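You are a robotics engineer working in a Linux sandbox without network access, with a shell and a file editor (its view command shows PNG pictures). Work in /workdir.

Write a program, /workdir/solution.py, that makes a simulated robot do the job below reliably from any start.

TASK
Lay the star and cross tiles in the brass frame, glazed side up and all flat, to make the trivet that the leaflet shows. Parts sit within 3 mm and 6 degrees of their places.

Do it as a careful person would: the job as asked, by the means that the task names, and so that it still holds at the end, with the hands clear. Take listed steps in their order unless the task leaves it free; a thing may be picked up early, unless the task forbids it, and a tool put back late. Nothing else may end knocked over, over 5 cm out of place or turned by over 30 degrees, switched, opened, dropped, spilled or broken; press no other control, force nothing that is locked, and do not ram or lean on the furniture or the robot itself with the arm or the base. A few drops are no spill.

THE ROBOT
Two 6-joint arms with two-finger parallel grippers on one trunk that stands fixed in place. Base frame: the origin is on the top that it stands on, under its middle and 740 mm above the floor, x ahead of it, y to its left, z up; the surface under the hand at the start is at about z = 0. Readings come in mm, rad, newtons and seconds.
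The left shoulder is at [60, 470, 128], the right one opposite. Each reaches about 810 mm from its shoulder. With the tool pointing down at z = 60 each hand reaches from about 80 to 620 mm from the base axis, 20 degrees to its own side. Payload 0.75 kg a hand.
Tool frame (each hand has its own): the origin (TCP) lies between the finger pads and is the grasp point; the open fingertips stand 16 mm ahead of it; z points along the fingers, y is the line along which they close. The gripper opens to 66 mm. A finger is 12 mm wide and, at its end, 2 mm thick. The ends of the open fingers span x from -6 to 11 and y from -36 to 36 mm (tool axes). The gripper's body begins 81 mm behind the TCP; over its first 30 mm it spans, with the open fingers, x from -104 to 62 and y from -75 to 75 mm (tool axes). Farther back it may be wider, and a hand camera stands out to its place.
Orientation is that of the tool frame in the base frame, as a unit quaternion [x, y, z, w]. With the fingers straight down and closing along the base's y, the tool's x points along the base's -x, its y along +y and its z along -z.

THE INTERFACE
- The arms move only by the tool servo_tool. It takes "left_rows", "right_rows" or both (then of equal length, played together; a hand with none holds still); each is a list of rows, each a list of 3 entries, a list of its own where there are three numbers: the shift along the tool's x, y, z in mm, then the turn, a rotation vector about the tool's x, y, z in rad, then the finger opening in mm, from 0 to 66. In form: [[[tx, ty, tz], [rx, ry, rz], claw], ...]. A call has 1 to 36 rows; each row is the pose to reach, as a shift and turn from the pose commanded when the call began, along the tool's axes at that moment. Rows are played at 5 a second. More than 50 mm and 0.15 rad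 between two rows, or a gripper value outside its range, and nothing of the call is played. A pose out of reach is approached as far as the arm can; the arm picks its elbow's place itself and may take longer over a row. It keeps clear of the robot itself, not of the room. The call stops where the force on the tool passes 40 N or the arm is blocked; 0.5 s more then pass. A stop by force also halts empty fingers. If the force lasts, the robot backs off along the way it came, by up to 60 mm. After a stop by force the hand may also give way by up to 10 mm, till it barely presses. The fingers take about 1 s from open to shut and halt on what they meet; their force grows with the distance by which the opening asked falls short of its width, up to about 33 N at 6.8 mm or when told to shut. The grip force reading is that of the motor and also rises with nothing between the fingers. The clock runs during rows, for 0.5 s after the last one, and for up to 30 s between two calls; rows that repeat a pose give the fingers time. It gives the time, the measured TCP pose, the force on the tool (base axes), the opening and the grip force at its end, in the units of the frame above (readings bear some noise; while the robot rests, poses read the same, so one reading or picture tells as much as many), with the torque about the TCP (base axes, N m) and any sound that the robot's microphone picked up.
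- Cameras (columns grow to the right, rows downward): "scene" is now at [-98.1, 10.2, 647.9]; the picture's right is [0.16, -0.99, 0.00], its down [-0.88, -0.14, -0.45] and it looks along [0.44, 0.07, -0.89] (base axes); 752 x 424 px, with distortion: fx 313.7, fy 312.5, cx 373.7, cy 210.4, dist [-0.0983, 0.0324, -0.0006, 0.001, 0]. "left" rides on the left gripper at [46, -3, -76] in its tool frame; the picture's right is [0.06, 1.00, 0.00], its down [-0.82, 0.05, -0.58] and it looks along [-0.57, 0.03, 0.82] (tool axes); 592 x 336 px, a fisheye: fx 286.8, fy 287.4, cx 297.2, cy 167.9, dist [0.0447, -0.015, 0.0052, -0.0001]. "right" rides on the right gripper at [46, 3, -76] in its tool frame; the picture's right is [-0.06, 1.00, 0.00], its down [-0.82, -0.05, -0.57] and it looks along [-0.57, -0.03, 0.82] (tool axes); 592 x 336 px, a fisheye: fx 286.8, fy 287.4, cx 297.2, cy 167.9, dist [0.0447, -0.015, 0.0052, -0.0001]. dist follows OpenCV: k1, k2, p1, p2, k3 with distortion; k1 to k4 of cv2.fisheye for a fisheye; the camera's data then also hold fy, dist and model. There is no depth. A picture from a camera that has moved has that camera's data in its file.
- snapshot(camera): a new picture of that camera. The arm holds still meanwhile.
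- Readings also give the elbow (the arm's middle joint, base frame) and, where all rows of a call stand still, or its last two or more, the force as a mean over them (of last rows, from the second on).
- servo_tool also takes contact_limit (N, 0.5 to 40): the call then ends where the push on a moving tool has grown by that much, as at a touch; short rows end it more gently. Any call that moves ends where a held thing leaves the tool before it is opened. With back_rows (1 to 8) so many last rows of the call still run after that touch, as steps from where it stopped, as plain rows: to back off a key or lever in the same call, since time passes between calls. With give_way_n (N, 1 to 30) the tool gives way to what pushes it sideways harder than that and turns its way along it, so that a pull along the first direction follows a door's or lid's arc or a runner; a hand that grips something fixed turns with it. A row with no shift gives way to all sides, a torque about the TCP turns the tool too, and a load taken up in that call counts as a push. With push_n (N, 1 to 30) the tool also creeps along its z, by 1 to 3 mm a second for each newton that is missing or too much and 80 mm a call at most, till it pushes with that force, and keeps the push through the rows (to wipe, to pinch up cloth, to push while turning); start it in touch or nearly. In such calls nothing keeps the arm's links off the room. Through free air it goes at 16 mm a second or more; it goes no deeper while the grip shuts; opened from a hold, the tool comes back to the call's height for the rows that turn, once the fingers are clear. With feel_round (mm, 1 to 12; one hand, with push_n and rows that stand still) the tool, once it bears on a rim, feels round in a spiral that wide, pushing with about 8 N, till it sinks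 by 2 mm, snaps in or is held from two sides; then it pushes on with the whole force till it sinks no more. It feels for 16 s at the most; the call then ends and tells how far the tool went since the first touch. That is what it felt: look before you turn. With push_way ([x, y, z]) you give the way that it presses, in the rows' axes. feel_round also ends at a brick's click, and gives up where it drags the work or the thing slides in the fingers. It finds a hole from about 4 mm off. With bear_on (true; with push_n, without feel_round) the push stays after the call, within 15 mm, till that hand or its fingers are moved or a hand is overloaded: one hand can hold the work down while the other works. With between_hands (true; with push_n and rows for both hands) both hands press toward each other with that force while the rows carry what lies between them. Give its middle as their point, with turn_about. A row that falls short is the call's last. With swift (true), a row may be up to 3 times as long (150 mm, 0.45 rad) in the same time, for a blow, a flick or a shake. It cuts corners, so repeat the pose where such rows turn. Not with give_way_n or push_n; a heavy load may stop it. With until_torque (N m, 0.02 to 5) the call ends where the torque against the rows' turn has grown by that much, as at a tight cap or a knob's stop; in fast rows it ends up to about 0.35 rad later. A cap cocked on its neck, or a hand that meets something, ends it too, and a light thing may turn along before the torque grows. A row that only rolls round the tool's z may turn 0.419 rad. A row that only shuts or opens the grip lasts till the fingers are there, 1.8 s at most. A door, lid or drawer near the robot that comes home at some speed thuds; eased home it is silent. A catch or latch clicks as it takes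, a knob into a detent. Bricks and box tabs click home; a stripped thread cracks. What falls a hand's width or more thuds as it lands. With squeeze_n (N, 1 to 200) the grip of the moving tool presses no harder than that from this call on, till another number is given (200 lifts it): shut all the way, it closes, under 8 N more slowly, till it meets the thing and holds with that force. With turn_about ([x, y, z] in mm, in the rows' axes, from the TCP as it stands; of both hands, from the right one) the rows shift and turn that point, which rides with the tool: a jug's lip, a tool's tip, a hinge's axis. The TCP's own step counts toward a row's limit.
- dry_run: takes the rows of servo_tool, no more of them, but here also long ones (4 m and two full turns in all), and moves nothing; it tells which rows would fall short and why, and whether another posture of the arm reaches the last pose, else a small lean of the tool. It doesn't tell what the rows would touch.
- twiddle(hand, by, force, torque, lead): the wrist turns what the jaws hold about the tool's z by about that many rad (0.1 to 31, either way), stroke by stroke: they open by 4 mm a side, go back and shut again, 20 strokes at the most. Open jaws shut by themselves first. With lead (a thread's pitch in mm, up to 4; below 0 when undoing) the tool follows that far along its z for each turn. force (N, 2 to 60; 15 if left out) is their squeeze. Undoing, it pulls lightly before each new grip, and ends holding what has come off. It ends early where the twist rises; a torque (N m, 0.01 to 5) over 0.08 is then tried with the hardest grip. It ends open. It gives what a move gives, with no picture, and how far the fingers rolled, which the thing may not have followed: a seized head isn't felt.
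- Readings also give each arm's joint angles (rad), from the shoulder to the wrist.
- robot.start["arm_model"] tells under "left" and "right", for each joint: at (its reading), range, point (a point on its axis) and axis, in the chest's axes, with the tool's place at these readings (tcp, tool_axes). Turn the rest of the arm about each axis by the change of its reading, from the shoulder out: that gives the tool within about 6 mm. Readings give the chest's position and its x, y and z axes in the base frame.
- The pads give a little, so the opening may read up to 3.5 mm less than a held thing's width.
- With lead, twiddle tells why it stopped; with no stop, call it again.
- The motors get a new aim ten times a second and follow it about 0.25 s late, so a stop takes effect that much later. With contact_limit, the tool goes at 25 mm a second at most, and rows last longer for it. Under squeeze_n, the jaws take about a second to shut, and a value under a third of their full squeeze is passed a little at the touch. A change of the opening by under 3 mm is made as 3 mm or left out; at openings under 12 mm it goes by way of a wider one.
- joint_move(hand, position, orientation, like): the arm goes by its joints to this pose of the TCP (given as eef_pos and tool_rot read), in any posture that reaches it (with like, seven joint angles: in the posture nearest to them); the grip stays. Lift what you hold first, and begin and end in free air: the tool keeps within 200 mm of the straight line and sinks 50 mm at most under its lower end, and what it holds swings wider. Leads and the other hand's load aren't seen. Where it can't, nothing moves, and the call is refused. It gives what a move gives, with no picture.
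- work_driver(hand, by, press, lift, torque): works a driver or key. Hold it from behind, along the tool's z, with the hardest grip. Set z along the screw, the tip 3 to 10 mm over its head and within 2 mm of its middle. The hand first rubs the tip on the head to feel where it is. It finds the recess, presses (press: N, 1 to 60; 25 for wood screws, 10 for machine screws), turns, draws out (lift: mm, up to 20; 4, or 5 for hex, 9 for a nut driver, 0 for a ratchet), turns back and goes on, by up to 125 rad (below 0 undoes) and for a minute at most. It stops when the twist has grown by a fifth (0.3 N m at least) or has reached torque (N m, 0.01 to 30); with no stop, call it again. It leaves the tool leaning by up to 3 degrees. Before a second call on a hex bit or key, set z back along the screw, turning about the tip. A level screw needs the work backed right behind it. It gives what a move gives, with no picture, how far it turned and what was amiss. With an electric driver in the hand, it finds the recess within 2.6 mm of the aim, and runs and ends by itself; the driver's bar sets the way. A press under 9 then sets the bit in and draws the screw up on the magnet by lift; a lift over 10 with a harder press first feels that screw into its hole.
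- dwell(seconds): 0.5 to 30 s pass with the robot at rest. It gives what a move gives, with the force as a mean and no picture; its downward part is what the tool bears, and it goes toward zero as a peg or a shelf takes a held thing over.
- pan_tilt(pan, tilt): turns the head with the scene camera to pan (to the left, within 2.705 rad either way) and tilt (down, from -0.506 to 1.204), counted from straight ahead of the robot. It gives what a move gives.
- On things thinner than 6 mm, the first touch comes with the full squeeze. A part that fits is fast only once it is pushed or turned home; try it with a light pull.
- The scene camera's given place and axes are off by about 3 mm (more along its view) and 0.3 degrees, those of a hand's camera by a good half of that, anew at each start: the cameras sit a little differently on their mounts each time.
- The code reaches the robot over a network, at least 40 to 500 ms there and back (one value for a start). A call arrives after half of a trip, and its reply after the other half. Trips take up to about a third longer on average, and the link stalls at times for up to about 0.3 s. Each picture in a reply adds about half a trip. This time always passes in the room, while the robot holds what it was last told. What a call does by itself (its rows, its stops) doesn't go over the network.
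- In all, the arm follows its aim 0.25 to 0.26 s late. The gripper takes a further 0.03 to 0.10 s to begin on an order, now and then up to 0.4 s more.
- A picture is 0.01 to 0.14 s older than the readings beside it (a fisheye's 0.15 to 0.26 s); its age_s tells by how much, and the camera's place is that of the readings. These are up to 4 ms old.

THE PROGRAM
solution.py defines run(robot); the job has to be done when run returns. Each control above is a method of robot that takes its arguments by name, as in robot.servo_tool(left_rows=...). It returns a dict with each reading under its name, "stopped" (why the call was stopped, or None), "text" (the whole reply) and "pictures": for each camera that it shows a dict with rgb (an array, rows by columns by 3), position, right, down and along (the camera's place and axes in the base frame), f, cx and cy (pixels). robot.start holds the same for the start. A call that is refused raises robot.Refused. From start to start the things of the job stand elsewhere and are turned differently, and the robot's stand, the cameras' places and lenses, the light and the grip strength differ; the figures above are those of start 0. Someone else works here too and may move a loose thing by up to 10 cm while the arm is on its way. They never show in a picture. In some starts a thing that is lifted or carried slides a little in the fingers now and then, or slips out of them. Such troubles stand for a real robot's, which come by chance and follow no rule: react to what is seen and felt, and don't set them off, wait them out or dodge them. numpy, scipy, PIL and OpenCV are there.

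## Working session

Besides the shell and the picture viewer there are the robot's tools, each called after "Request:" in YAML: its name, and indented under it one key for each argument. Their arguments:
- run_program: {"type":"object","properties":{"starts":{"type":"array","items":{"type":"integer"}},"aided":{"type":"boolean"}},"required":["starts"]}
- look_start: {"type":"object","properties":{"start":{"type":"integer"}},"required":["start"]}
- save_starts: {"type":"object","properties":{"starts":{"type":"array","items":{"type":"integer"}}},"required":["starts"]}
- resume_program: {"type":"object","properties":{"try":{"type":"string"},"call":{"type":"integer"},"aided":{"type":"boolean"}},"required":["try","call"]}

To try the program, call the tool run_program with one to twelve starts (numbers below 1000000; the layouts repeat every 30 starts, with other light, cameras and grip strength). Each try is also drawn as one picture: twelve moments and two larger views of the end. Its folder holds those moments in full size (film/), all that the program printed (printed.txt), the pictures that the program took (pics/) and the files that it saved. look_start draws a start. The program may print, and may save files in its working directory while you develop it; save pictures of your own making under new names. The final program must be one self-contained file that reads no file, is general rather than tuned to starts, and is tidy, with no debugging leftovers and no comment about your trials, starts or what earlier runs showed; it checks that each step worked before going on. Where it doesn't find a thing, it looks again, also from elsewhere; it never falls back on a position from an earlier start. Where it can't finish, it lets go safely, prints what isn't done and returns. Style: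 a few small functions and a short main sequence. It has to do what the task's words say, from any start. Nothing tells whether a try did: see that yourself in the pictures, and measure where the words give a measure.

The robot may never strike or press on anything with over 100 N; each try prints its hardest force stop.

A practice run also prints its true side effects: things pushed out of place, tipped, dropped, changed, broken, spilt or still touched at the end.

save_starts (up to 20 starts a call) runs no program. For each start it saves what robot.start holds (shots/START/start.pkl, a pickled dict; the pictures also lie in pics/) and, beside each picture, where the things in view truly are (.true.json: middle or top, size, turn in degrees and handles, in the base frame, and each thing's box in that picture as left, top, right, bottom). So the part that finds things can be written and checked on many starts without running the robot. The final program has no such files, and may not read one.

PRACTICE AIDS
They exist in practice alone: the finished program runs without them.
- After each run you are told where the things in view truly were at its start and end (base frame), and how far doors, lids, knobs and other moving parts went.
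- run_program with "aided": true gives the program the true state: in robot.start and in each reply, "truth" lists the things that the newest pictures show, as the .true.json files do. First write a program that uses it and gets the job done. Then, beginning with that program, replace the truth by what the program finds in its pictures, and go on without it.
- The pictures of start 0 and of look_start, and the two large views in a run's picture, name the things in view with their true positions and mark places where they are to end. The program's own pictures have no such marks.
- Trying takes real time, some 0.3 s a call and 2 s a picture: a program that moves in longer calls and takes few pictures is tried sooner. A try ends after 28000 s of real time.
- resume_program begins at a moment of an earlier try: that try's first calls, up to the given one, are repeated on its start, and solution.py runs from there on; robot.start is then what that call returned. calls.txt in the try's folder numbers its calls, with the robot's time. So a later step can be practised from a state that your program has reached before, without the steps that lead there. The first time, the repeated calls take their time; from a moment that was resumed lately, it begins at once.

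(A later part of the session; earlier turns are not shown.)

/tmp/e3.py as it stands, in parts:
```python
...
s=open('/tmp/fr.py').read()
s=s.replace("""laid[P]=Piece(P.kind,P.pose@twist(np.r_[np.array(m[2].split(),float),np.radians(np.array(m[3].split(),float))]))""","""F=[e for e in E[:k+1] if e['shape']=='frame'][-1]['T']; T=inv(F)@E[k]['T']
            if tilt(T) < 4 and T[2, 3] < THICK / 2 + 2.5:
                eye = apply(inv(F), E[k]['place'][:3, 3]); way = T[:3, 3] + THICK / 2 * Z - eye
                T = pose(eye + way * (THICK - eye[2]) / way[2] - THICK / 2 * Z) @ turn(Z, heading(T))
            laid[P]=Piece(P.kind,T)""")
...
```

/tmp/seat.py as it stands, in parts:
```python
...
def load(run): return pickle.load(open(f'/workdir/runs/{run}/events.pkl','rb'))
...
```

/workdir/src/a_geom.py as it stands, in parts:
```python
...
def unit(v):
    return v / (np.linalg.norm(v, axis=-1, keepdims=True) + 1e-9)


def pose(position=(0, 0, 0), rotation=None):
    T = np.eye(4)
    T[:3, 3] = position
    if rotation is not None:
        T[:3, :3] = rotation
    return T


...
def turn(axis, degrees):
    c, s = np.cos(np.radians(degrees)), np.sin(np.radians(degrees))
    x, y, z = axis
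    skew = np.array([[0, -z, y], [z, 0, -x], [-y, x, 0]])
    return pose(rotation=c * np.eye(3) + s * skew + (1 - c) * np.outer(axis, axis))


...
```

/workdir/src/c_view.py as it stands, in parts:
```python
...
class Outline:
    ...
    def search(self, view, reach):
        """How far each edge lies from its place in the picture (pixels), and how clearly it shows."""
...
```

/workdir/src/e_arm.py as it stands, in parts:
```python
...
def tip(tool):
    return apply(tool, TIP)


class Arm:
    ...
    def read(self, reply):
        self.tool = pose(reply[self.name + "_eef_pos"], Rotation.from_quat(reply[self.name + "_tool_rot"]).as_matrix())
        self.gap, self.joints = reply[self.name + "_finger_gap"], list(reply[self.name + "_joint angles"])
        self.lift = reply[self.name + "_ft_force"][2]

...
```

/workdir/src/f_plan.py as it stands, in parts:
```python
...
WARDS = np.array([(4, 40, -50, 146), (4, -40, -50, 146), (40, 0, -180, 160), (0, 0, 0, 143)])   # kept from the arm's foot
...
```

Request:
run_program:
  starts: [19,5,20]
  aided: true

```text
start 19: the program ran to its end; ended at 53 s after 497 calls; force stops 0; side effects: none; picture: runs/017_start19/film.png
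truly, at the start (base frame, mm): brass trivet frame middle [317.0, 19.0, 10.0], turned 166.0 degrees; black corner tile middle [190.0, 416.0, 5.0], turned 129.0 degrees; teal edge tile middle [381.0, 359.0, 16.0], turned -8.0 degrees; blue star tile middle [294.0, 441.0, 14.0], turned -145.0 degrees; black corner tile middle [410.0, -389.0, 0.0], turned -94.0 degrees; teal edge tile middle [402.0, -237.0, 16.0], turned -57.0 degrees; white star tile middle [411.0, 440.0, 14.0], turned -45.0 degrees; black corner tile middle [352.0, 271.0, 16.0], turned -109.0 degrees; teal edge tile middle [243.0, 334.0, 16.0], turned 103.0 degrees; blue star tile middle [180.0, -147.0, 16.0], turned -98.0 degrees; black corner tile middle [398.0, -141.0, 16.0], turned -118.0 degrees; teal edge tile middle [258.0, -186.0, 16.0], turned 105.0 degrees; white star tile middle [279.0, -382.0, 16.0], turned 68.0 degrees; yellow cross tile middle [220.0, 195.0, 16.0], turned -25.0 degrees; trivet leaflet middle [581.0, 66.0, 133.0], turned -88.0 degrees; red felt board middle [288.0, -257.0, 5.0], turned -92.0 degrees
truly, at the end (base frame, mm): brass trivet frame middle [317.0, 19.0, 10.0], turned 166.0 degrees; black corner tile middle [190.0, 416.0, 5.0], turned 129.0 degrees; teal edge tile middle [381.0, 359.0, 16.0], turned -8.0 degrees; blue star tile middle [294.0, 441.0, 14.0], turned -145.0 degrees; black corner tile middle [410.0, -389.0, 0.0], turned -94.0 degrees; teal edge tile middle [402.0, -237.0, 16.0], turned -57.0 degrees; white star tile middle [411.0, 440.0, 14.0], turned -45.0 degrees; black corner tile middle [352.0, 271.0, 16.0], turned -109.0 degrees; teal edge tile middle [243.0, 334.0, 16.0], turned 103.0 degrees; blue star tile middle [180.0, -147.0, 16.0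], turned -98.0 degrees; black corner tile middle [398.0, -141.0, 16.0], turned -118.0 degrees; teal edge tile middle [258.0, -186.0, 16.0], turned 105.0 degrees; white star tile middle [279.0, -382.0, 16.0], turned 68.0 degrees; yellow cross tile middle [220.0, 195.0, 16.0], turned -25.0 degrees; brown felt board middle [320.0, 290.0, 5.0], turned -89.0 degrees; red felt board middle [288.0, -257.0, 5.0], turned -92.0 degrees
['stopped', 'text', 'right hand would fall short', 'truth', 'pictures']

start 5: the program ran to its end; ended at 38 s after 486 calls; force stops 0; side effects: none; picture: runs/017_start5/film.png
truly, at the start (base frame, mm): brass trivet frame middle [346.0, -43.0, 10.0], turned -92.0 degrees; black corner tile middle [196.0, 310.0, 16.0], turned 161.0 degrees; teal edge tile middle [363.0, 274.0, 16.0], turned -2.0 degrees; blue star tile middle [203.0, 394.0, 13.0], turned -51.0 degrees; black corner tile middle [315.0, -323.0, 16.0], turned 179.0 degrees; teal edge tile middle [383.0, -316.0, 16.0], turned -126.0 degrees; white star tile middle [220.0, 232.0, 16.0], turned 15.0 degrees; black corner tile middle [421.0, 229.0, 16.0], turned -97.0 degrees; teal edge tile middle [402.0, 96.0, 16.0], turned 143.0 degrees; blue star tile middle [220.0, -289.0, 16.0], turned -50.0 degrees; black corner tile middle [241.0, -197.0, 16.0], turned -65.0 degrees; teal edge tile middle [378.0, -176.0, 16.0], turned -48.0 degrees; white star tile middle [263.0, -432.0, 14.0], turned -154.0 degrees; yellow cross tile middle [208.0, 131.0, 16.0], turned -34.0 degrees; trivet leaflet middle [561.0, 17.0, 133.0], turned -92.0 degrees; brown felt board middle [306.0, 235.0, 5.0], turned -92.0 degrees
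truly, at the end (base frame, mm): brass trivet frame middle [346.0, -43.0, 10.0], turned -92.0 degrees; black corner tile middle [196.0, 310.0, 16.0], turned 161.0 degrees; teal edge tile middle [363.0, 274.0, 16.0], turned -2.0 degrees; blue star tile middle [203.0, 394.0, 13.0], turned -51.0 degrees; black corner tile middle [315.0, -323.0, 16.0], turned 179.0 degrees; teal edge tile middle [383.0, -316.0, 16.0], turned -126.0 degrees; white star tile middle [220.0, 232.0, 16.0], turned 15.0 degrees; black corner tile middle [421.0, 229.0, 16.0], turned -97.0 degrees; teal edge tile middle [402.0, 96.0, 16.0], turned 143.0 degrees; blue star tile middle [220.0, -289.0, 16.0], turned -50.0 degrees; black corner tile middle [241.0, -197.0, 16.0], turned -65.0 degrees; teal edge tile middle [378.0, -176.0, 16.0], turned -48.0 degrees; white star tile middle [263.0, -432.0, 14.0], turned -154.0 degrees; yellow cross tile middle [208.0, 131.0, 16.0], turned -34.0 degrees; red felt board middle [295.0, -285.0, 5.0], turned -90.0 degrees; brown felt board middle [306.0, 235.0, 5.0], turned -92.0 degrees
['stopped', 'text', 'right hand would fall short', 'truth', 'pictures']

start 20: the program ran to its end; ended at 249 s after 484 calls; force stops 0; side effects: none; picture: runs/017_start20/film.png
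truly, at the start (base frame, mm): brass trivet frame middle [336.0, -37.0, 10.0], turned 179.0 degrees; black corner tile middle [354.0, 357.0, 16.0], turned 145.0 degrees; teal edge tile middle [164.0, 94.0, 7.0], turned 87.0 degrees; blue star tile middle [198.0, 387.0, 13.0], turned 54.0 degrees; black corner tile middle [357.0, -438.0, 0.0], turned -165.0 degrees; teal edge tile middle [272.0, -263.0, 16.0], turned -33.0 degrees; white star tile middle [279.0, 218.0, 16.0], turned 148.0 degrees; black corner tile middle [157.0, 265.0, 7.0], turned 99.0 degrees; teal edge tile middle [373.0, 229.0, 16.0], turned 83.0 degrees; blue star tile middle [374.0, -315.0, 16.0], turned 98.0 degrees; black corner tile middle [256.0, -186.0, 16.0], turned -54.0 degrees; teal edge tile middle [193.0, -251.0, 16.0], turned 113.0 degrees; white star tile middle [276.0, -436.0, 13.0], turned -73.0 degrees; yellow cross tile middle [258.0, 111.0, 16.0], turned -132.0 degrees; brown felt board middle [288.0, 234.0, 5.0], turned -87.0 degrees; trivet leaflet middle [562.0, 11.0, 133.0], turned -97.0 degrees
truly, at the end (base frame, mm): brass trivet frame middle [336.0, -37.0, 10.0], turned 179.0 degrees; black corner tile middle [354.0, 357.0, 16.0], turned 145.0 degrees; teal edge tile middle [164.0, 94.0, 7.0], turned 87.0 degrees; blue star tile middle [198.0, 387.0, 13.0], turned 54.0 degrees; black corner tile middle [357.0, -438.0, 0.0], turned -165.0 degrees; teal edge tile middle [272.0, -263.0, 16.0], turned -33.0 degrees; white star tile middle [279.0, 218.0, 16.0], turned 148.0 degrees; black corner tile middle [157.0, 265.0, 7.0], turned 99.0 degrees; teal edge tile middle [373.0, 229.0, 16.0], turned 83.0 degrees; blue star tile middle [374.0, -315.0, 16.0], turned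 98.0 degrees; black corner tile middle [256.0, -186.0, 16.0], turned -54.0 degrees; teal edge tile middle [193.0, -251.0, 16.0], turned 113.0 degrees; white star tile middle [276.0, -436.0, 13.0], turned -73.0 degrees; yellow cross tile middle [258.0, 111.0, 16.0], turned -132.0 degrees; red felt board middle [301.0, -281.0, 5.0], turned -88.0 degrees; brown felt board middle [288.0, 234.0, 5.0], turned -87.0 degrees
['stopped', 'text', 'right hand would fall short', 'truth', 'pictures']
```

```bash
cd /workdir && cat > /tmp/sc.py <<'E'
exec(open('dev.py').read())
from collections import Counter
D=sum((pickle.load(open(f'runs/017_start{s}/dry.pkl','rb')) for s in (19,5,20)),[])
why=Counter();S=[]
for name,poses,op,txt in D:
    m=re.search(r'\(row (\d+): ([^;]*);.*?short by (\S+) mm and (\S+) rad',txt)
    why[m[2] if m else txt[:40]]+=1
    if m and 'body' in m[2]:
        k=int(m[1])-1; sh=np.array([60,470 if name=='left' else -470,0])
        T=pose(-sh)@poses[k]
        if name=='right': F=np.diag([1,-1,1,1.]); T=F@T@F
        S.append((k-5,T,op,float(m[3]),float(m[4]),name))
print(why)
print(Counter(s[0] for s in S).most_common(40))
print(np.percentile([s[3] for s in S],[0,10,50,90,100]))
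for d in D[:6]: print(d[3][:300])
pickle.dump(S,open('/tmp/sc.pkl','wb'))
E
python3 /tmp/sc.py
```

```text
Counter({"the arm would meet the robot's body": 1331, 'joint 6 at its end (1 is at the shoulder)': 119, 'every row is in reach': 5})
[(14, 105), (17, 93), (16, 92), (13, 89), (15, 89), (18, 81), (8, 76), (12, 71), (19, 60), (11, 60), (6, 55), (9, 52), (7, 51), (10, 50), (4, 45), (20, 39), (5, 37), (21, 32), (3, 32), (22, 29), (-1, 21), (23, 18), (0, 13), (2, 11), (26, 10), (24, 6), (-2, 6), (25, 5), (1, 3)]
[ 3.  4.  6.  8. 65.]
left hand would fall short: row 15, 16, 17, 18, 19, 20, 21, 22, 23, 24, 25, 26, 27, 28, 29, 30, 31, 32 (row 15: the arm would meet the robot's body; short by 4.0 mm and 0.0 rad; no clear posture reaches the last pose from here)
right hand would fall short: row 14, 15, 16, 17, 18, 19, 20, 21, 22, 23, 24, 25, 26, 27, 28, 29, 30, 31, 32 (row 14: the arm would meet the robot's body; short by 5.0 mm and 0.0 rad; no clear posture reaches the last pose from here)
left hand would fall short: row 29, 30, 31, 32 (row 29: the arm would meet the robot's body; short by 8.0 mm and 0.0 rad; no clear posture reaches the last pose from here)
right hand would fall short: row 15, 16, 17, 18, 19, 20, 21, 22, 23, 24, 25, 26, 27, 28, 29, 30, 31, 32 (row 15: the arm would meet the robot's body; short by 8.0 mm and 0.0 rad; no clear posture reaches the last pose from here)
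left hand would fall short: row 19, 20, 21, 22, 23, 24, 25, 26, 27, 28, 29, 30, 31, 32 (row 19: the arm would meet the robot's body; short by 3.0 mm and 0.0 rad; no clear posture reaches the last pose from here)
right hand would fall short: row 26, 27, 28, 29, 30, 31, 32 (row 26: the arm would meet the robot's body; short by 7.0 mm and 0.0 rad; no clear posture reaches the last pose from here)
```

```bash
cd /workdir && cat > /tmp/sc2.py <<'E'
exec(open('dev.py').read())
from scipy.optimize import least_squares
S=[s for s in pickle.load(open('/tmp/sc.pkl','rb')) if s[0]>=1 and s[3]<12]
Ts=np.array([pose(unit(tip(s[1])*(1,1,0))*s[3])@s[1] for s in S]); op=np.array([s[2] for s in S]); tips=np.array([tip(T) for T in Ts])
az=np.degrees(np.arctan2(tips[:,1],tips[:,0])); r=np.hypot(*tips[:,:2].T)
def world(c): return np.einsum('nij,kj->nki',Ts[:,:3,:3],c)+Ts[:,None,:3,3]
W=world(WARDS[:,:3]); old=(np.hypot(np.hypot(W[...,0],W[...,1]),np.maximum(0,W[...,2]-45))-WARDS[:,3]).min(1)
print('old',old.mean(),old.std(),np.percentile(old,[1,10,50,90,99]))
for o in (23,66): print(o,old[op==o].mean())
for lo in range(-90,20,15): m=(az>=lo)&(az<lo+15); print(lo,m.sum(),old[m].mean().round(1),old[m].std().round(1),'min r',np.percentile(r[m&(tips[:,2]<10)],[0,10]))
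rng=np.random.default_rng(int(sys.argv[1]))
def model(p,K,box):
    b,s=p[:7],p[7:].reshape(K,4)
    W=world(s[:,:3])-(b[0],b[1],0)
    if box:
        W=W@turn(Z,b[6])[:3,:3]
        q=np.abs(W[...,:2])-b[2:4]; 
        d=np.sqrt((np.maximum(q,0)**2).sum(-1)+np.maximum(0,W[...,2]-b[4])**2+1e-9)
    else: d=np.hypot(np.maximum(0,np.hypot(W[...,0],W[...,1])-b[2]),np.maximum(0,W[...,2]-b[4]))
    return d-s[:,3]
best={}
for box in (0,1):
  for K in (4,6,9):
    for trial in range(4):
        s=np.c_[rng.normal(0,30,K),rng.normal(0,35,K),rng.uniform(-200,0,K),np.full(K,60.)]; s[0,:3]=0
        p=np.r_[0,0,80,80,60,0,0,s.ravel()]
        for soft in (8,3,1):
            f=lambda p:np.r_[-soft*np.log(np.exp(-np.clip(model(p,K,box),-100,300)/soft).sum(1)),p*1e-3]
            p=least_squares(f,p,loss='soft_l1',f_scale=3,max_nfev=25).x
        e=model(p,K,box).min(1); sc=np.abs(e).mean()
        if sc<best.get((box,K),(99,))[0]: best[box,K]=(sc,p,e)
    sc,p,e=best[box,K]; print(box,K,'%.2f'%sc,np.percentile(e,[1,10,50,90,99]),p[:7].round()); use=np.bincount(model(p,K,box).argmin(1),minlength=K)
    print('   ',[(x.round().astype(int).tolist(),int(u)) for x,u in zip(p[7:].reshape(K,4),use) if u],flush=True)
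E
export OMP_NUM_THREADS=1 OPENBLAS_NUM_THREADS=1; time python3 /tmp/sc2.py 0
```

```text
old 1.5410793805643903 13.183086177024869 [-29.68 -12.97   1.02  17.49  41.97]
23 1.7974860529819976
66 1.014930464114075
-90 115 -0.6 13.4 min r [129.  154.8]
-75 174 -2.7 12.2 min r [113.  135.3]
-60 204 1.3 14.3 min r [126. 147.]
-45 192 3.1 12.1 min r [125. 155.]
-30 206 4.2 13.5 min r [118.  157.1]
-15 197 2.8 13.1 min r [122. 148.]
0 203 1.2 12.2 min r [125. 154.]/tmp/sc2.py:10: RuntimeWarning: Mean of empty slice.
  for lo in range(-90,20,15): m=(az>=lo)&(az<lo+15); print(lo,m.sum(),old[m].mean().round(1),old[m].std().round(1),'min r',np.percentile(r[m&(tips[:,2]<10)],[0,10]))
numpy/_core/_methods.py:144: RuntimeWarning: invalid value encountered in scalar divide
  ret = ret.dtype.type(ret / rcount)
numpy/_core/_methods.py:222: RuntimeWarning: Degrees of freedom <= 0 for slice
  ret = _var(a, axis=axis, dtype=dtype, out=out, ddof=ddof,
numpy/_core/_methods.py:180: RuntimeWarning: invalid value encountered in divide
  arrmean = um.true_divide(arrmean, div, out=arrmean,
numpy/_core/_methods.py:214: RuntimeWarning: invalid value encountered in scalar divide
  ret = ret.dtype.type(ret / rcount)
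Traceback (most recent call last):
  File "/tmp/sc2.py", line 10, in <module>
    for lo in range(-90,20,15): m=(az>=lo)&(az<lo+15); print(lo,m.sum(),old[m].mean().round(1),old[m].std().round(1),'min r',np.percentile(r[m&(tips[:,2]<10)],[0,10]))
                                                                                                                             ~~~~~~~~~~~~~^^^^^^^^^^^^^^^^^^^^^^^^^^^^
IndexError: index -1 is out of bounds for axis 0 with size 0

real	0m0.932s
user	0m0.748s
sys	0m0.102s
```

```bash
cd /workdir && ls && wc -l src/* && cat /tmp/sc2.py && cat /tmp/nb.py
```

```text
build.py
ctx.py
dev.py
exp
kin.py
lint.py
mont.py
old_paramfit.py
pics
runs
shots
solution.py
src
start0
v
   86 src/a_geom.py
  213 src/b_shapes.py
  157 src/c_view.py
   79 src/d_find.py
  112 src/d_table.py
  141 src/e_arm.py
  244 src/f_plan.py
  454 src/g_job.py
 1486 total
exec(open('dev.py').read())
from scipy.optimize import least_squares
S=[s for s in pickle.load(open('/tmp/sc.pkl','rb')) if s[0]>=1 and s[3]<12]
Ts=np.array([pose(unit(tip(s[1])*(1,1,0))*s[3])@s[1] for s in S]); op=np.array([s[2] for s in S]); tips=np.array([tip(T) for T in Ts])
az=np.degrees(np.arctan2(tips[:,1],tips[:,0])); r=np.hypot(*tips[:,:2].T)
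def world(c): return np.einsum('nij,kj->nki',Ts[:,:3,:3],c)+Ts[:,None,:3,3]
W=world(WARDS[:,:3]); old=(np.hypot(np.hypot(W[...,0],W[...,1]),np.maximum(0,W[...,2]-45))-WARDS[:,3]).min(1)
print('old',old.mean(),old.std(),np.percentile(old,[1,10,50,90,99]))
for o in (23,66): print(o,old[op==o].mean())
for lo in range(-90,20,15): m=(az>=lo)&(az<lo+15); print(lo,m.sum(),old[m].mean().round(1),old[m].std().round(1),'min r',np.percentile(r[m&(tips[:,2]<10)],[0,10]))
rng=np.random.default_rng(int(sys.argv[1]))
def model(p,K,box):
    b,s=p[:7],p[7:].reshape(K,4)
    W=world(s[:,:3])-(b[0],b[1],0)
    if box:
        W=W@turn(Z,b[6])[:3,:3]
        q=np.abs(W[...,:2])-b[2:4]; 
        d=np.sqrt((np.maximum(q,0)**2).sum(-1)+np.maximum(0,W[...,2]-b[4])**2+1e-9)
    else: d=np.hypot(np.maximum(0,np.hypot(W[...,0],W[...,1])-b[2]),np.maximum(0,W[...,2]-b[4]))
    return d-s[:,3]
best={}
for box in (0,1):
  for K in (4,6,9):
    for trial in range(4):
        s=np.c_[rng.normal(0,30,K),rng.normal(0,35,K),rng.uniform(-200,0,K),np.full(K,60.)]; s[0,:3]=0
        p=np.r_[0,0,80,80,60,0,0,s.ravel()]
        for soft in (8,3,1):
            f=lambda p:np.r_[-soft*np.log(np.exp(-np.clip(model(p,K,box),-100,300)/soft).sum(1)),p*1e-3]
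            p=least_squares(f,p,loss='soft_l1',f_scale=3,max_nfev=25).x
        e=model(p,K,box).min(1); sc=np.abs(e).mean()
        if sc<best.get((box,K),(99,))[0]: best[box,K]=(sc,p,e)
    sc,p,e=best[box,K]; print(box,K,'%.2f'%sc,np.percentile(e,[1,10,50,90,99]),p[:7].round()); use=np.bincount(model(p,K,box).argmin(1),minlength=K)
    print('   ',[(x.round().astype(int).tolist(),int(u)) for x,u in zip(p[7:].reshape(K,4),use) if u],flush=True)
exec(open('dev.py').read())
run='014_start19'
E=events(run)
e=[e for e in E if e['kind']=='recog' and e['n']==107][0]
piece=Piece(CORNER,e['T']); print(piece.middle(),tilt(piece.pose),heading(piece.pose),piece.pose[:3,2])
class R: pass
r=R(); r.start=pickle.load(open('shots/19/start.pkl','rb'))
job=Job(r)
p=picture(run,106); job.table=Table(View(p)); job.frame=job.table.frame; job.places=pattern(job.frame,job.table.leaflet)
job.loose=[piece]
arm=job.arms[0]
for tool,w,c in grips_for(piece,True):
    at=piece.pose@tool
    if job.room(arm,at)>12 : print('%.0f'%heading(tool@DOWN),'lean %.0f'%(180-tilt(tool)),'vert %.0f'%(180-tilt(at)),arm.reaches(at,SPARE),arm.angles(at),'room %.0f %.0f'%(job.room(arm,at),job.room(arm,cruising(backed(at,25)))),'strain %.1f'%job.strain(arm,at,cruising(backed(at,25))),'c %.1f'%c)
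t=time.time(); G=sorted(job.grips(job.arms,piece),key=lambda g:g.cost); print(time.time()-t)
for g in G[:6]:
    at=piece.pose@g.tool; print('%.1f'%g.cost,g.opening,'room %.0f'%job.room(arm,at),tip(at),'vert %.0f'%(180-tilt(at)),'tool y in tile',g.tool[:3,1],'stance',stance(in_hand(g))[0])
```

```bash
cd /workdir && cat src/a_geom.py src/b_shapes.py src/c_view.py
```

```text
import collections
import contextlib
import copy
import functools
import itertools

import cv2
import numpy as np
from scipy.spatial.transform import Rotation
from scipy.stats import siegelslopes

X, Y, Z = np.eye(3)


class Setback(Exception):
    """A step didn't work, so things may not be where they were."""


# ---------------------------------------------------------------- poses (4 x 4, mm)

def unit(v):
    return v / (np.linalg.norm(v, axis=-1, keepdims=True) + 1e-9)


def pose(position=(0, 0, 0), rotation=None):
    T = np.eye(4)
    T[:3, 3] = position
    if rotation is not None:
        T[:3, :3] = rotation
    return T


def shift(x=0.0, y=0.0, z=0.0):
    return pose((x, y, z))


def turn(axis, degrees):
    c, s = np.cos(np.radians(degrees)), np.sin(np.radians(degrees))
    x, y, z = axis
    skew = np.array([[0, -z, y], [z, 0, -x], [-y, x, 0]])
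    return pose(rotation=c * np.eye(3) + s * skew + (1 - c) * np.outer(axis, axis))


def inv(T):
    return pose(-T[:3, :3].T @ T[:3, 3], T[:3, :3].T)


def apply(T, points):
    return points @ T[:3, :3].T + T[:3, 3]


def rotvec(T):
    return cv2.Rodrigues(np.ascontiguousarray(T[:3, :3]))[0].ravel()


def twist(step):
    """The pose for a shift and a rotation vector."""
    return pose(step[:3], cv2.Rodrigues(np.array(step[3:], float))[0])


def untwist(T):
    return np.r_[T[:3, 3], rotvec(T)]


def angle(T):
    return np.degrees(np.arccos(np.clip((np.trace(T[:3, :3]) - 1) / 2, -1, 1)))


def distance(A, B):
    return np.linalg.norm(A[:3, 3] - B[:3, 3])


def tilt(T):
    return np.degrees(np.arccos(np.clip(T[2, 2], -1, 1)))


def heading(T):
    return np.degrees(np.arctan2(T[1, 0] - T[0, 1], T[0, 0] + T[1, 1]))


def above(T, height):
    return shift(z=height) @ T


def wrap(degrees, period=360):
    return (degrees + period / 2) % period - period / 2


# ---------------------------------------------------------------- the parts

PITCH = 66.0                    # from one star's middle to the next
LEG = PITCH / 2 * (1 - 0.5 ** 0.5)      # the width of a corner tile's leg, half that of a cross's arm
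THICK = 14.0
PAINT = {name: np.array(rgb, float) for name, rgb in dict(
    black=(35, 33, 33), teal=(55, 175, 180), navy=(25, 55, 70), blue=(40, 60, 160),
    white=(225, 220, 210), yellow=(215, 185, 75), rust=(160, 95, 45),
    clay=(190, 170, 140)).items()}
SAMPLE = np.dtype([("point", float, 3), ("along", float, 3), ("inward", float, 3),
                   ("faces", float, (2, 3)), ("hue", float, 3), ("line", bool), ("grazing", float)])


def stroke(a, b, inward, faces, hue=(0, 0, 0), line=False, step=1.5, grazing=0.12):
    """Samples of one straight edge, which shows while one of its faces is seen at more than a grazing angle.

    hue is the change of colour toward inward, where known; line marks a thin stripe."""
    a, b = np.array(a, float), np.array(b, float)
    count = max(1, round(np.linalg.norm(b - a) / step))
    edge = np.zeros(count, SAMPLE)
    edge["point"] = a + np.outer((np.arange(count) + 0.5) / count, b - a)
    edge["along"] = (b - a) / count
    edge["inward"], edge["faces"], edge["line"], edge["grazing"] = inward, faces, line, grazing
    edge["hue"] = unit(np.array(hue, float))
    return edge


def sides(outline, z):
    """Ends and outward normal of each side of a counter-clockwise outline at height z."""
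    points = np.c_[outline, np.full(len(outline), z)]
    return [(a, b, unit(np.cross(b - a, Z))) for a, b in zip(points, np.roll(points, -1, 0))]


def inset(outline, by):
    after = np.array([normal[:2] for _, _, normal in sides(outline, 0)])
    before = np.roll(after, 1, 0)
    return outline - by * (before + after) / (1 + (before * after).sum(1))[:, None]


def spun(points, count):
    return [np.array(points) @ turn(Z, 360 * k / count)[:2, :2].T for k in range(count)]


def square(half):
    return np.vstack(spun([(half, half)], 4))


def dot(x, y, radius):
    return np.vstack(spun([(radius, 0)], max(6, round(4 * radius)))) + (x, y)


def petal(start, end, half_width):
    along = np.linspace(-1, 1, round((end - start) / 2))
    half = np.c_[(start + end) / 2 + along * (end - start) / 2, -half_width * (1 - along ** 2) ** 0.83]
    return np.vstack([half[:-1], half[:0:-1] * (1, -1)])


class Shape:
    """Anything whose edges can be looked for in a picture, within so many pixels at each stage of a rough fit."""

    def __init__(self, edges, reaches=(4, 3, 2)):
        self.edges, self.reaches = edges, reaches

    def shown(self, points, eye):
        return np.ones(len(points), bool)


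class Tile(Shape):
    """A prism, glazed on its upper part and tapered at its foot, with its origin at half its thickness."""

    def __init__(self, name, pattern, folds, glaze, border, motifs):
        self.name, self.folds = name, folds
        self.outline = inset(pattern, 0.5)
        self.middle = np.r_[(self.outline.min(0) + self.outline.max(0)) / 2, 0]
        top, edges = THICK / 2, []
        walls, feet = sides(self.outline, 0), sides(inset(pattern, 2.0), -top)
        self.corners = np.array([a + top * Z for a, _, _ in walls] + [a - 2 * Z for a, _, _ in walls]
                                + [a for a, _, _ in feet])
        for (a, b, normal), (_, _, before), (c, d, _) in zip(walls, walls[-1:] + walls, feet):
            edges.append(stroke(c, d, Z, (-Z, unit(normal - 0.28 * Z))))
            edges.append(stroke(a + 6.5 * Z, b + 6.5 * Z, -normal, (Z, normal)))
            edges.append(stroke(a + 1.3 * Z, b + 1.3 * Z, Z, (normal, normal), PAINT[glaze] - PAINT["clay"]))
            if np.cross(before, normal)[2] > 0:
                edges.append(stroke(a - 2 * Z, a + 6.5 * Z, b - a, (before, normal)))
                edges.append(stroke(c, a - 2 * Z, b - a, (before, normal)))
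        painted = [stroke(a, b, -normal, (Z, Z), PAINT[border] - PAINT[glaze], line=True, grazing=0.4)
                   for a, b, normal in sides(inset(pattern, 2.6), top)]
        painted += [stroke(a, b, -normal, (Z, Z), PAINT[paint] - PAINT[ground], grazing=0.4)
                    for figures, paint, ground in motifs for figure in figures for a, b, normal in sides(figure, top)]
        super().__init__(np.concatenate(edges + painted))
        self.face = Shape(np.concatenate(painted))
        self.coarse = self.edges[~self.edges["line"]][::3]

    def clearance(self, points):
        """How far points lie outside the prism."""
        side = np.roll(self.outline, -1, 0) - self.outline
        away = points[:, None, :2] - self.outline
        along = np.clip((away * side).sum(2) / (side * side).sum(1), 0, 1)
        beside = np.linalg.norm(away - along[..., None] * side, axis=2).min(1)
        passes = (away[..., 1] < 0) != (away[..., 1] < side[:, 1])
        inside = (passes & (away[..., 0] < away[..., 1] * side[:, 0] / (side[:, 1] + 1e-9))).sum(1) % 2
        return np.maximum(np.where(inside, -beside, beside), np.abs(points[:, 2]) - THICK / 2)

    def shown(self, points, eye):
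        """Which points of the surface the prism itself doesn't hide from the eye."""
        ray = eye - points
        rise = np.where(np.abs(ray[:, 2]) < 1e-6, 1e-6, ray[:, 2])
        leave = (np.sign(rise) * THICK / 2 - points[:, 2]) / rise
        core = self.corners[-len(self.outline):, :2] * 0.99
        side = np.roll(core, -1, 0) - core
        gap = core[None] - points[:, None, :2]
        across = ray[:, :1] * side[:, 1] - ray[:, 1:2] * side[:, 0] + 1e-9
        t = (gap[..., 0] * side[:, 1] - gap[..., 1] * side[:, 0]) / across
        s = (gap[..., 0] * ray[:, 1:2] - gap[..., 1] * ray[:, :1]) / across
        return ~((t > 1e-3) & (t < leave[:, None]) & (s > 0) & (s < 1) & (across < 0)).any(1)


class Piece:
    """A tile at a pose."""

    def __init__(self, kind, T):
        self.kind, self.pose = kind, T

    def middle(self):
        return apply(self.pose, self.kind.middle)

    def slices(self):
        return [apply(self.pose, np.c_[self.kind.outline, np.full(len(self.kind.outline), z)]) for z in (0, -7, 7)]

    def clearance(self, points):
        return self.kind.clearance(apply(inv(self.pose), points))

    def marks(self):
        """The edges that are painted on it, in fewer and longer samples."""
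        edges = self.kind.face.edges[::3].copy()
        edges["point"] = apply(self.pose, edges["point"])
        for name, scale in (("along", 3), ("inward", 1), ("faces", 1)):
            edges[name] = scale * edges[name] @ self.pose[:3, :3].T
        return edges


def make_tiles(r=PITCH / 2, w=LEG):
    star = np.vstack(spun([(r, 0), (r - w, w)], 8))
    cross = np.vstack(spun([(w, -w), (r - w, -w), (r, 0), (r - w, w)], 4))
    edge = np.array([(-r, 0), (r, 0), (r - w, w), (w, w), (w, r - w), (0, r), (-w, r - w), (-w, w), (w - r, w)])
    corner = np.array([(0, 0), (r, 0), (r - w, w), (w, w), (w, r - w), (0, r)])

    def flower(ground, outer, inner):
        return [(spun(petal(6.55, 24.3, 3.73), 8), outer, ground), (spun(petal(10.3, 20.6, 1.47), 8), inner, outer),
                ([dot(0, 0, 5.7)], outer, ground), ([dot(0, 0, 3.22)], inner, outer),
                (spun(dot(16.12, 6.68, 1.47), 8), inner, ground)]

    edge_motifs = [([spun(petal(7.67, 25.37, 3.66), 4)[1] - (0, w)], "navy", "teal"),
                   ([dot(9.03 * k, 4.87 - w, 1.2) for k in range(-2, 3)], "navy", "teal")]
    corner_motifs = [([dot(4.9 + 7.08 * i - w, 4.9 + 7.08 * j - w, 1.28) for i, j in
                       ((0, 0), (1, 0), (2, 0), (0, 1), (0, 2))], "yellow", "black")]
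    cross_motifs = [(spun(petal(4.67, 25.41, 3.63), 4), "blue", "yellow"), ([dot(0, 0, 2.94)], "white", "yellow")]
    return (Tile("corner", corner - w, 1, "black", "yellow", corner_motifs),
            Tile("edge", edge - (0, w), 1, "teal", "navy", edge_motifs),
            Tile("blue star", star, 8, "blue", "white", flower("blue", "white", "yellow")),
            Tile("white star", star, 8, "white", "rust", flower("white", "rust", "blue")),
            Tile("cross", cross, 4, "yellow", "blue", cross_motifs))


def make_frame():
    """The edges of the brass frame, with its origin in the middle of its floor."""
    edges = []
    for k in range(4):
        out, along = turn(Z, 90 * k)[:3, :2].T
        for half, z, inward, face, grazing, hue in (
                (66.65, 0, -out, -out, 0.12, (-0.2, 0.3, 1)), (66.62, RIM - 2.37, Z, -out, 0.12, (1, 1, 0.7)),
                (67.96, RIM, out, Z, 0.12, (1, 1, 0.8)), (78.17, RIM, -out, unit(Z + 1.3 * out), 0.12, (1, 1, 0.8)),
                (80, RIM - 2.04, -out, -out, -0.1, (1, -0.5, -0.6)), (80, RIM - 2.04, Z, out, 0.1, (1, 0.8, 0.4)),
                (80, RIM - 14.24, Z, out, 0.4, (1, 0, -1))):
            a, b = (half * (out + side * along) + z * Z for side in (-1, 1))
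            edges.append(stroke(a, b, inward, (face, face), hue, step=3, grazing=grazing))
        for stud, side in itertools.product(range(-10, 10), (X, Y, -X, -Y)):
            at, across = 73 * out + 7.3 * stud * along + RIM * Z + 1.4 * side, np.cross(side, Z)
            edges.append(stroke(at - 1.1 * across, at + 1.1 * across, side, (Z, Z), (-1, -1, -1), line=True))
    return np.concatenate(edges)


class Fingers(Shape):
    """The fingers' silhouette at an opening, in the tool frame."""

    def __init__(self, gap):
        edges, self.hulls = [], []
        for side in (-1, 1):
            def at(*points):
                return (np.array(points, float) + (0, gap / 2, 0)) * (1, side, 1)
            front, back, rim, ridge, heel = at((8.31, -0.08, 16), (-1.52, -0.08, 16.1), (8.31, 1.94, 16),
                                               (12.41, 11.3, -5), (-16.47, 4.07, -25))
            for a, b, inward, step in ((front - X, back + X, side * Y, 0.5), (rim + (ridge - rim) / 20, ridge, -X, 1),
                                       (back + (heel - back) / 20, heel, side * Y, 1.5)):
                edges.append(stroke(a, b, inward, (-Z, -Z), (-1, -1, -1), step=step))
            self.hulls.append(np.vstack([rim, front, back, at((-31, 8, -65), (-5, 45, -65), (20.2, 29.2, -45))]))
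            self.hulls.append(at((28, 4.5, -45), (10, 4.5, -45), (-10, 6, -68), (-10, 36, -68), (28, 33, -47)))
        super().__init__(np.concatenate(edges))


def finger_points(gap):
    """Points round the ends of both fingers, those of the very tips first."""
    return np.array([(x, side * (gap / 2 + y), 16 - up) for up in (0, 5, 11, 19, 29) for side in (-1, 1)
                     for x in np.linspace(-1.5 - 0.365 * up, 8.3 + 0.195 * up, 3) for y in (0.1 * up, 1.9 + 0.445 * up)])


FLOOR = 9.0                     # the height of the frame's floor over the table
RIM = 10.2                      # the rim's height over the frame's floor
TIP = np.array([3.4, 0, 16])    # the middle between the fingertips, in the tool frame
FRAME = make_frame()
TILES = CORNER, EDGE, BLUE_STAR, WHITE_STAR, CROSS = make_tiles()


# ---------------------------------------------------------------- pictures

class View:
    """A picture with its lens and its place."""

    def __init__(self, picture, place=None):
        self.rgb = np.asarray(picture["rgb"], np.float32)
        self.focal = np.array([picture["f"], picture["fy"]])
        self.centre = np.array([picture["cx"], picture["cy"]])
        self.dist, self.fisheye = picture["dist"], picture["model"] == "fisheye"
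        axes = Rotation.from_matrix(np.c_[picture["right"], picture["down"], picture["along"]])
        self.place = pose(picture["position"], axes.as_matrix()) if place is None else place
        glare = cv2.erode((self.rgb.min(2) > 243).astype(np.uint8), np.ones((5, 5)))
        self.clear = 1 - glare                  # 0 where nothing can be seen of the work

    def project(self, points):
        x, y, z = np.moveaxis((points - self.place[:3, 3]) @ self.place[:3, :3], -1, 0)
        if self.fisheye:
            radius = np.hypot(x, y) + 1e-9
            off = np.minimum(np.arctan2(radius, z), 1.6)
            scale = off * np.polyval([*self.dist[::-1], 1], off ** 2) / radius
            return np.stack([x * scale, y * scale], -1) * self.focal + self.centre
        x, y = x / np.maximum(z, 1), y / np.maximum(z, 1)
        k1, k2, p1, p2, k3 = self.dist
        r2 = x * x + y * y
        scale = np.polyval([k3, k2, k1, 1], r2)
        return np.stack([x * scale + 2 * p1 * x * y + p2 * (r2 + 2 * x * x),
                         y * scale + 2 * p2 * x * y + p1 * (r2 + 2 * y * y)], -1) * self.focal + self.centre

    def colours(self, pixels):
        return cv2.remap(self.rgb, pixels.astype(np.float32), None, cv2.INTER_LINEAR,
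                         borderMode=cv2.BORDER_REPLICATE)

    def sees(self, pixels):
        height, width = self.clear.shape
        u, v = np.moveaxis(np.clip(pixels, -1, 9999).round().astype(int), -1, 0)
        inside = (u > 1) & (v > 1) & (u < width - 2) & (v < height - 2)
        return inside & (self.clear[v.clip(0, height - 1), u.clip(0, width - 1)] > 0)


class Outline:
    """The edges of a shape at a pose as they should appear in a view."""

    def __init__(self, view, shape, T):
        eye = apply(inv(T), view.place[:3, 3])
        edges = shape.edges
        facing = np.einsum("nij,nj->ni", edges["faces"], unit(eye - edges["point"])).max(1)
        edges = edges[facing > edges["grazing"]]
        edges = edges[shape.shown(edges["point"], eye)]
        points = apply(T, edges["point"])
        pixels = view.project(points)
        seen = view.sees(pixels)
        self.edges, self.points, self.pixels = edges[seen], points[seen], pixels[seen]
        slope = (view.project(self.points[:, None] + 0.1 * np.eye(3)) - self.pixels[:, None]) / 0.1
        along = np.einsum("ni,nij->nj", self.edges["along"] @ T[:3, :3].T, slope)
        inward = np.einsum("ni,nij->nj", self.edges["inward"] @ T[:3, :3].T, slope)
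        self.length, self.along = np.linalg.norm(along, axis=1), unit(along)
        normal = self.along[:, ::-1] * (1, -1)
        self.normal = normal * np.where((normal * inward).sum(1) < 0, -1, 1)[:, None]
        self.slope = np.einsum("nij,nj->ni", slope, self.normal)    # pixels across the edge for each mm

    def search(self, view, reach):
        """How far each edge lies from its place in the picture (pixels), and how clearly it shows."""
        steps = np.arange(-2 * reach - 4, 2 * reach + 5) / 2
        path = self.pixels[:, None] + steps[:, None] * self.normal[:, None]
        strip = sum(view.colours(path + k * self.along[:, None]) for k in (-1, 0, 1)) / 3
        rise = (strip[:, 4:-2] + strip[:, 5:-1] - strip[:, 2:-4] - strip[:, 1:-5]) / 4
        ridge = (2 * strip[:, 3:-3] - strip[:, 6:] - strip[:, :-6]) / 3
        change = np.where(self.edges["line"][:, None, None], ridge, rise)
        hue = self.edges["hue"]
        answer = np.where(hue.any(1)[:, None], np.einsum("nsc,nc->ns", change, hue), np.linalg.norm(change, axis=2))
        before, here, after = answer[:, :-2], answer[:, 1:-1], answer[:, 2:]
        steps = steps[4:-4]
        peaks = np.where((here >= before) & (here > after) & (here > 0), here, 0)
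        rows, best = np.arange(len(hue)), np.argmax(np.sqrt(peaks) * np.exp(-(steps / reach) ** 2), 1)
        before, here, after = before[rows, best], here[rows, best], after[rows, best]
        offset = steps[best] + np.clip(0.25 * (before - after) / (before - 2 * here + after - 1e-6), -0.25, 0.25)
        strength = peaks[rows, best] * view.sees(self.pixels + offset[:, None] * self.normal)
        return offset, np.clip((strength - 3) / 9, 0, 1)

    def agreement(self, view):
        offset, clarity = self.search(view, 2)
        return clarity * np.exp(-offset ** 2)


def fit(view, shape, T, reaches=(6, 4, 3, 2, 2), prior=None, slack=(20, 20, 20, 0.5, 0.5, 0.5)):
    """Moves a pose till the shape's edges lie on the picture's, held to prior within slack (mm, rad)."""
    prior, stiffness = T if prior is None else prior, np.diag(1 / np.square(slack))
    for reach in reaches:
        outline = Outline(view, shape, T)
        if len(outline.edges) < 8:
            break
        offset, clarity = outline.search(view, reach)
        rates = np.c_[outline.slope, np.cross(outline.points - T[:3, 3], outline.slope)]
        back = np.r_[prior[:3, 3] - T[:3, 3], rotvec(prior @ inv(T))]
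        step = np.zeros(6)
        for spread in (1, 0.5, 0.25, 0.2):
            weights = clarity / (1 + ((offset - rates @ step) / (spread * reach)) ** 2) ** 2
            weighted = rates.T * weights
            step = np.linalg.solve(weighted @ rates + stiffness, weighted @ offset + stiffness @ back)
        T = pose(T[:3, 3] + step[:3], twist(step)[:3, :3] @ T[:3, :3])
    return T


def support(view, shape, T):
    """The share of a shape's expected edges that the picture shows, and their length in pixels."""
    outline = Outline(view, shape, T)
    if len(outline.edges) < 8:
        return 0.0, 0.0
    return np.average(outline.agreement(view), weights=outline.length), outline.length.sum()


def evidence(view, shape, T):
    """The share of a shape's edges that the picture shows on its worst side or in their worst direction."""
    outline = Outline(view, shape, T)
    if len(outline.edges) < 8:
        return 0.0
    ways = np.vstack(spun([(1, 0)], 12))
    around = unit(outline.pixels - np.average(outline.pixels, 0, outline.length))
    weights = np.r_[np.exp(3 * ways @ around.T - 3), (ways @ outline.along.T) ** 4] * outline.length
    return (weights @ outline.agreement(view) / np.maximum(weights.sum(1), 25)).min()


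def merit(view, shape, T):
    share, length = support(view, shape, T)
    return (share - 0.35) * length ** 0.75


def relocate(view, shape, T, span, slack=(4, 4, 3, 0.07, 0.07, 0.1)):
    """The best pose for a shape within span of where it is expected, and how well it shows there (0 to 1)."""
    best = functools.partial(merit, view, shape)
    steps = [(0, 0)] + [step for far in (1.5, 3, 5, 7.5, 10, 13, 16, 20, 24) if far <= span
                        for step in np.vstack(spun([(far, 0)], round(4 + 2 * far)))]
    poses = [fit(view, shape, shift(*step) @ T, shape.reaches, slack=slack) for step in steps]
    T = max((fit(view, shape, at, reaches, slack=slack) for at in sorted(poses, key=best)[-4:]
             for reaches in ((5, 3, 2, 2), (12, 8, 5, 3, 2, 2))), key=best)
    return T, (support(view, shape, T)[0] + evidence(view, shape, T)) / 2


def trivet(view, frame, laid, trusted):
    """The shape of the frame as far as its tiles leave it in sight, with the faces of the trusted ones."""
    bare = covered(view, [apply(frame, cut) for piece in laid for cut in piece.slices()])
    rim = FRAME[bare.sees(bare.project(apply(frame, FRAME["point"])))]
    return Shape(np.concatenate([rim] + [piece.marks() for piece in trusted]), (8, 5, 3))


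def covered(view, polygons, margin=3):
    """The view without what lies behind these polygons in space."""
    hidden = np.zeros_like(view.clear)
    for polygon in polygons:
        border = np.linspace(polygon, np.roll(polygon, -1, 0), 6, endpoint=False, axis=1).reshape(-1, 3)
        cv2.fillPoly(hidden, [view.project(border).round().astype(np.int32)], 1)
    view = copy.copy(view)
    view.clear = view.clear & (1 - cv2.dilate(hidden, cv2.getStructuringElement(cv2.MORPH_ELLIPSE, (2 * margin + 1,) * 2)))
    return view
```

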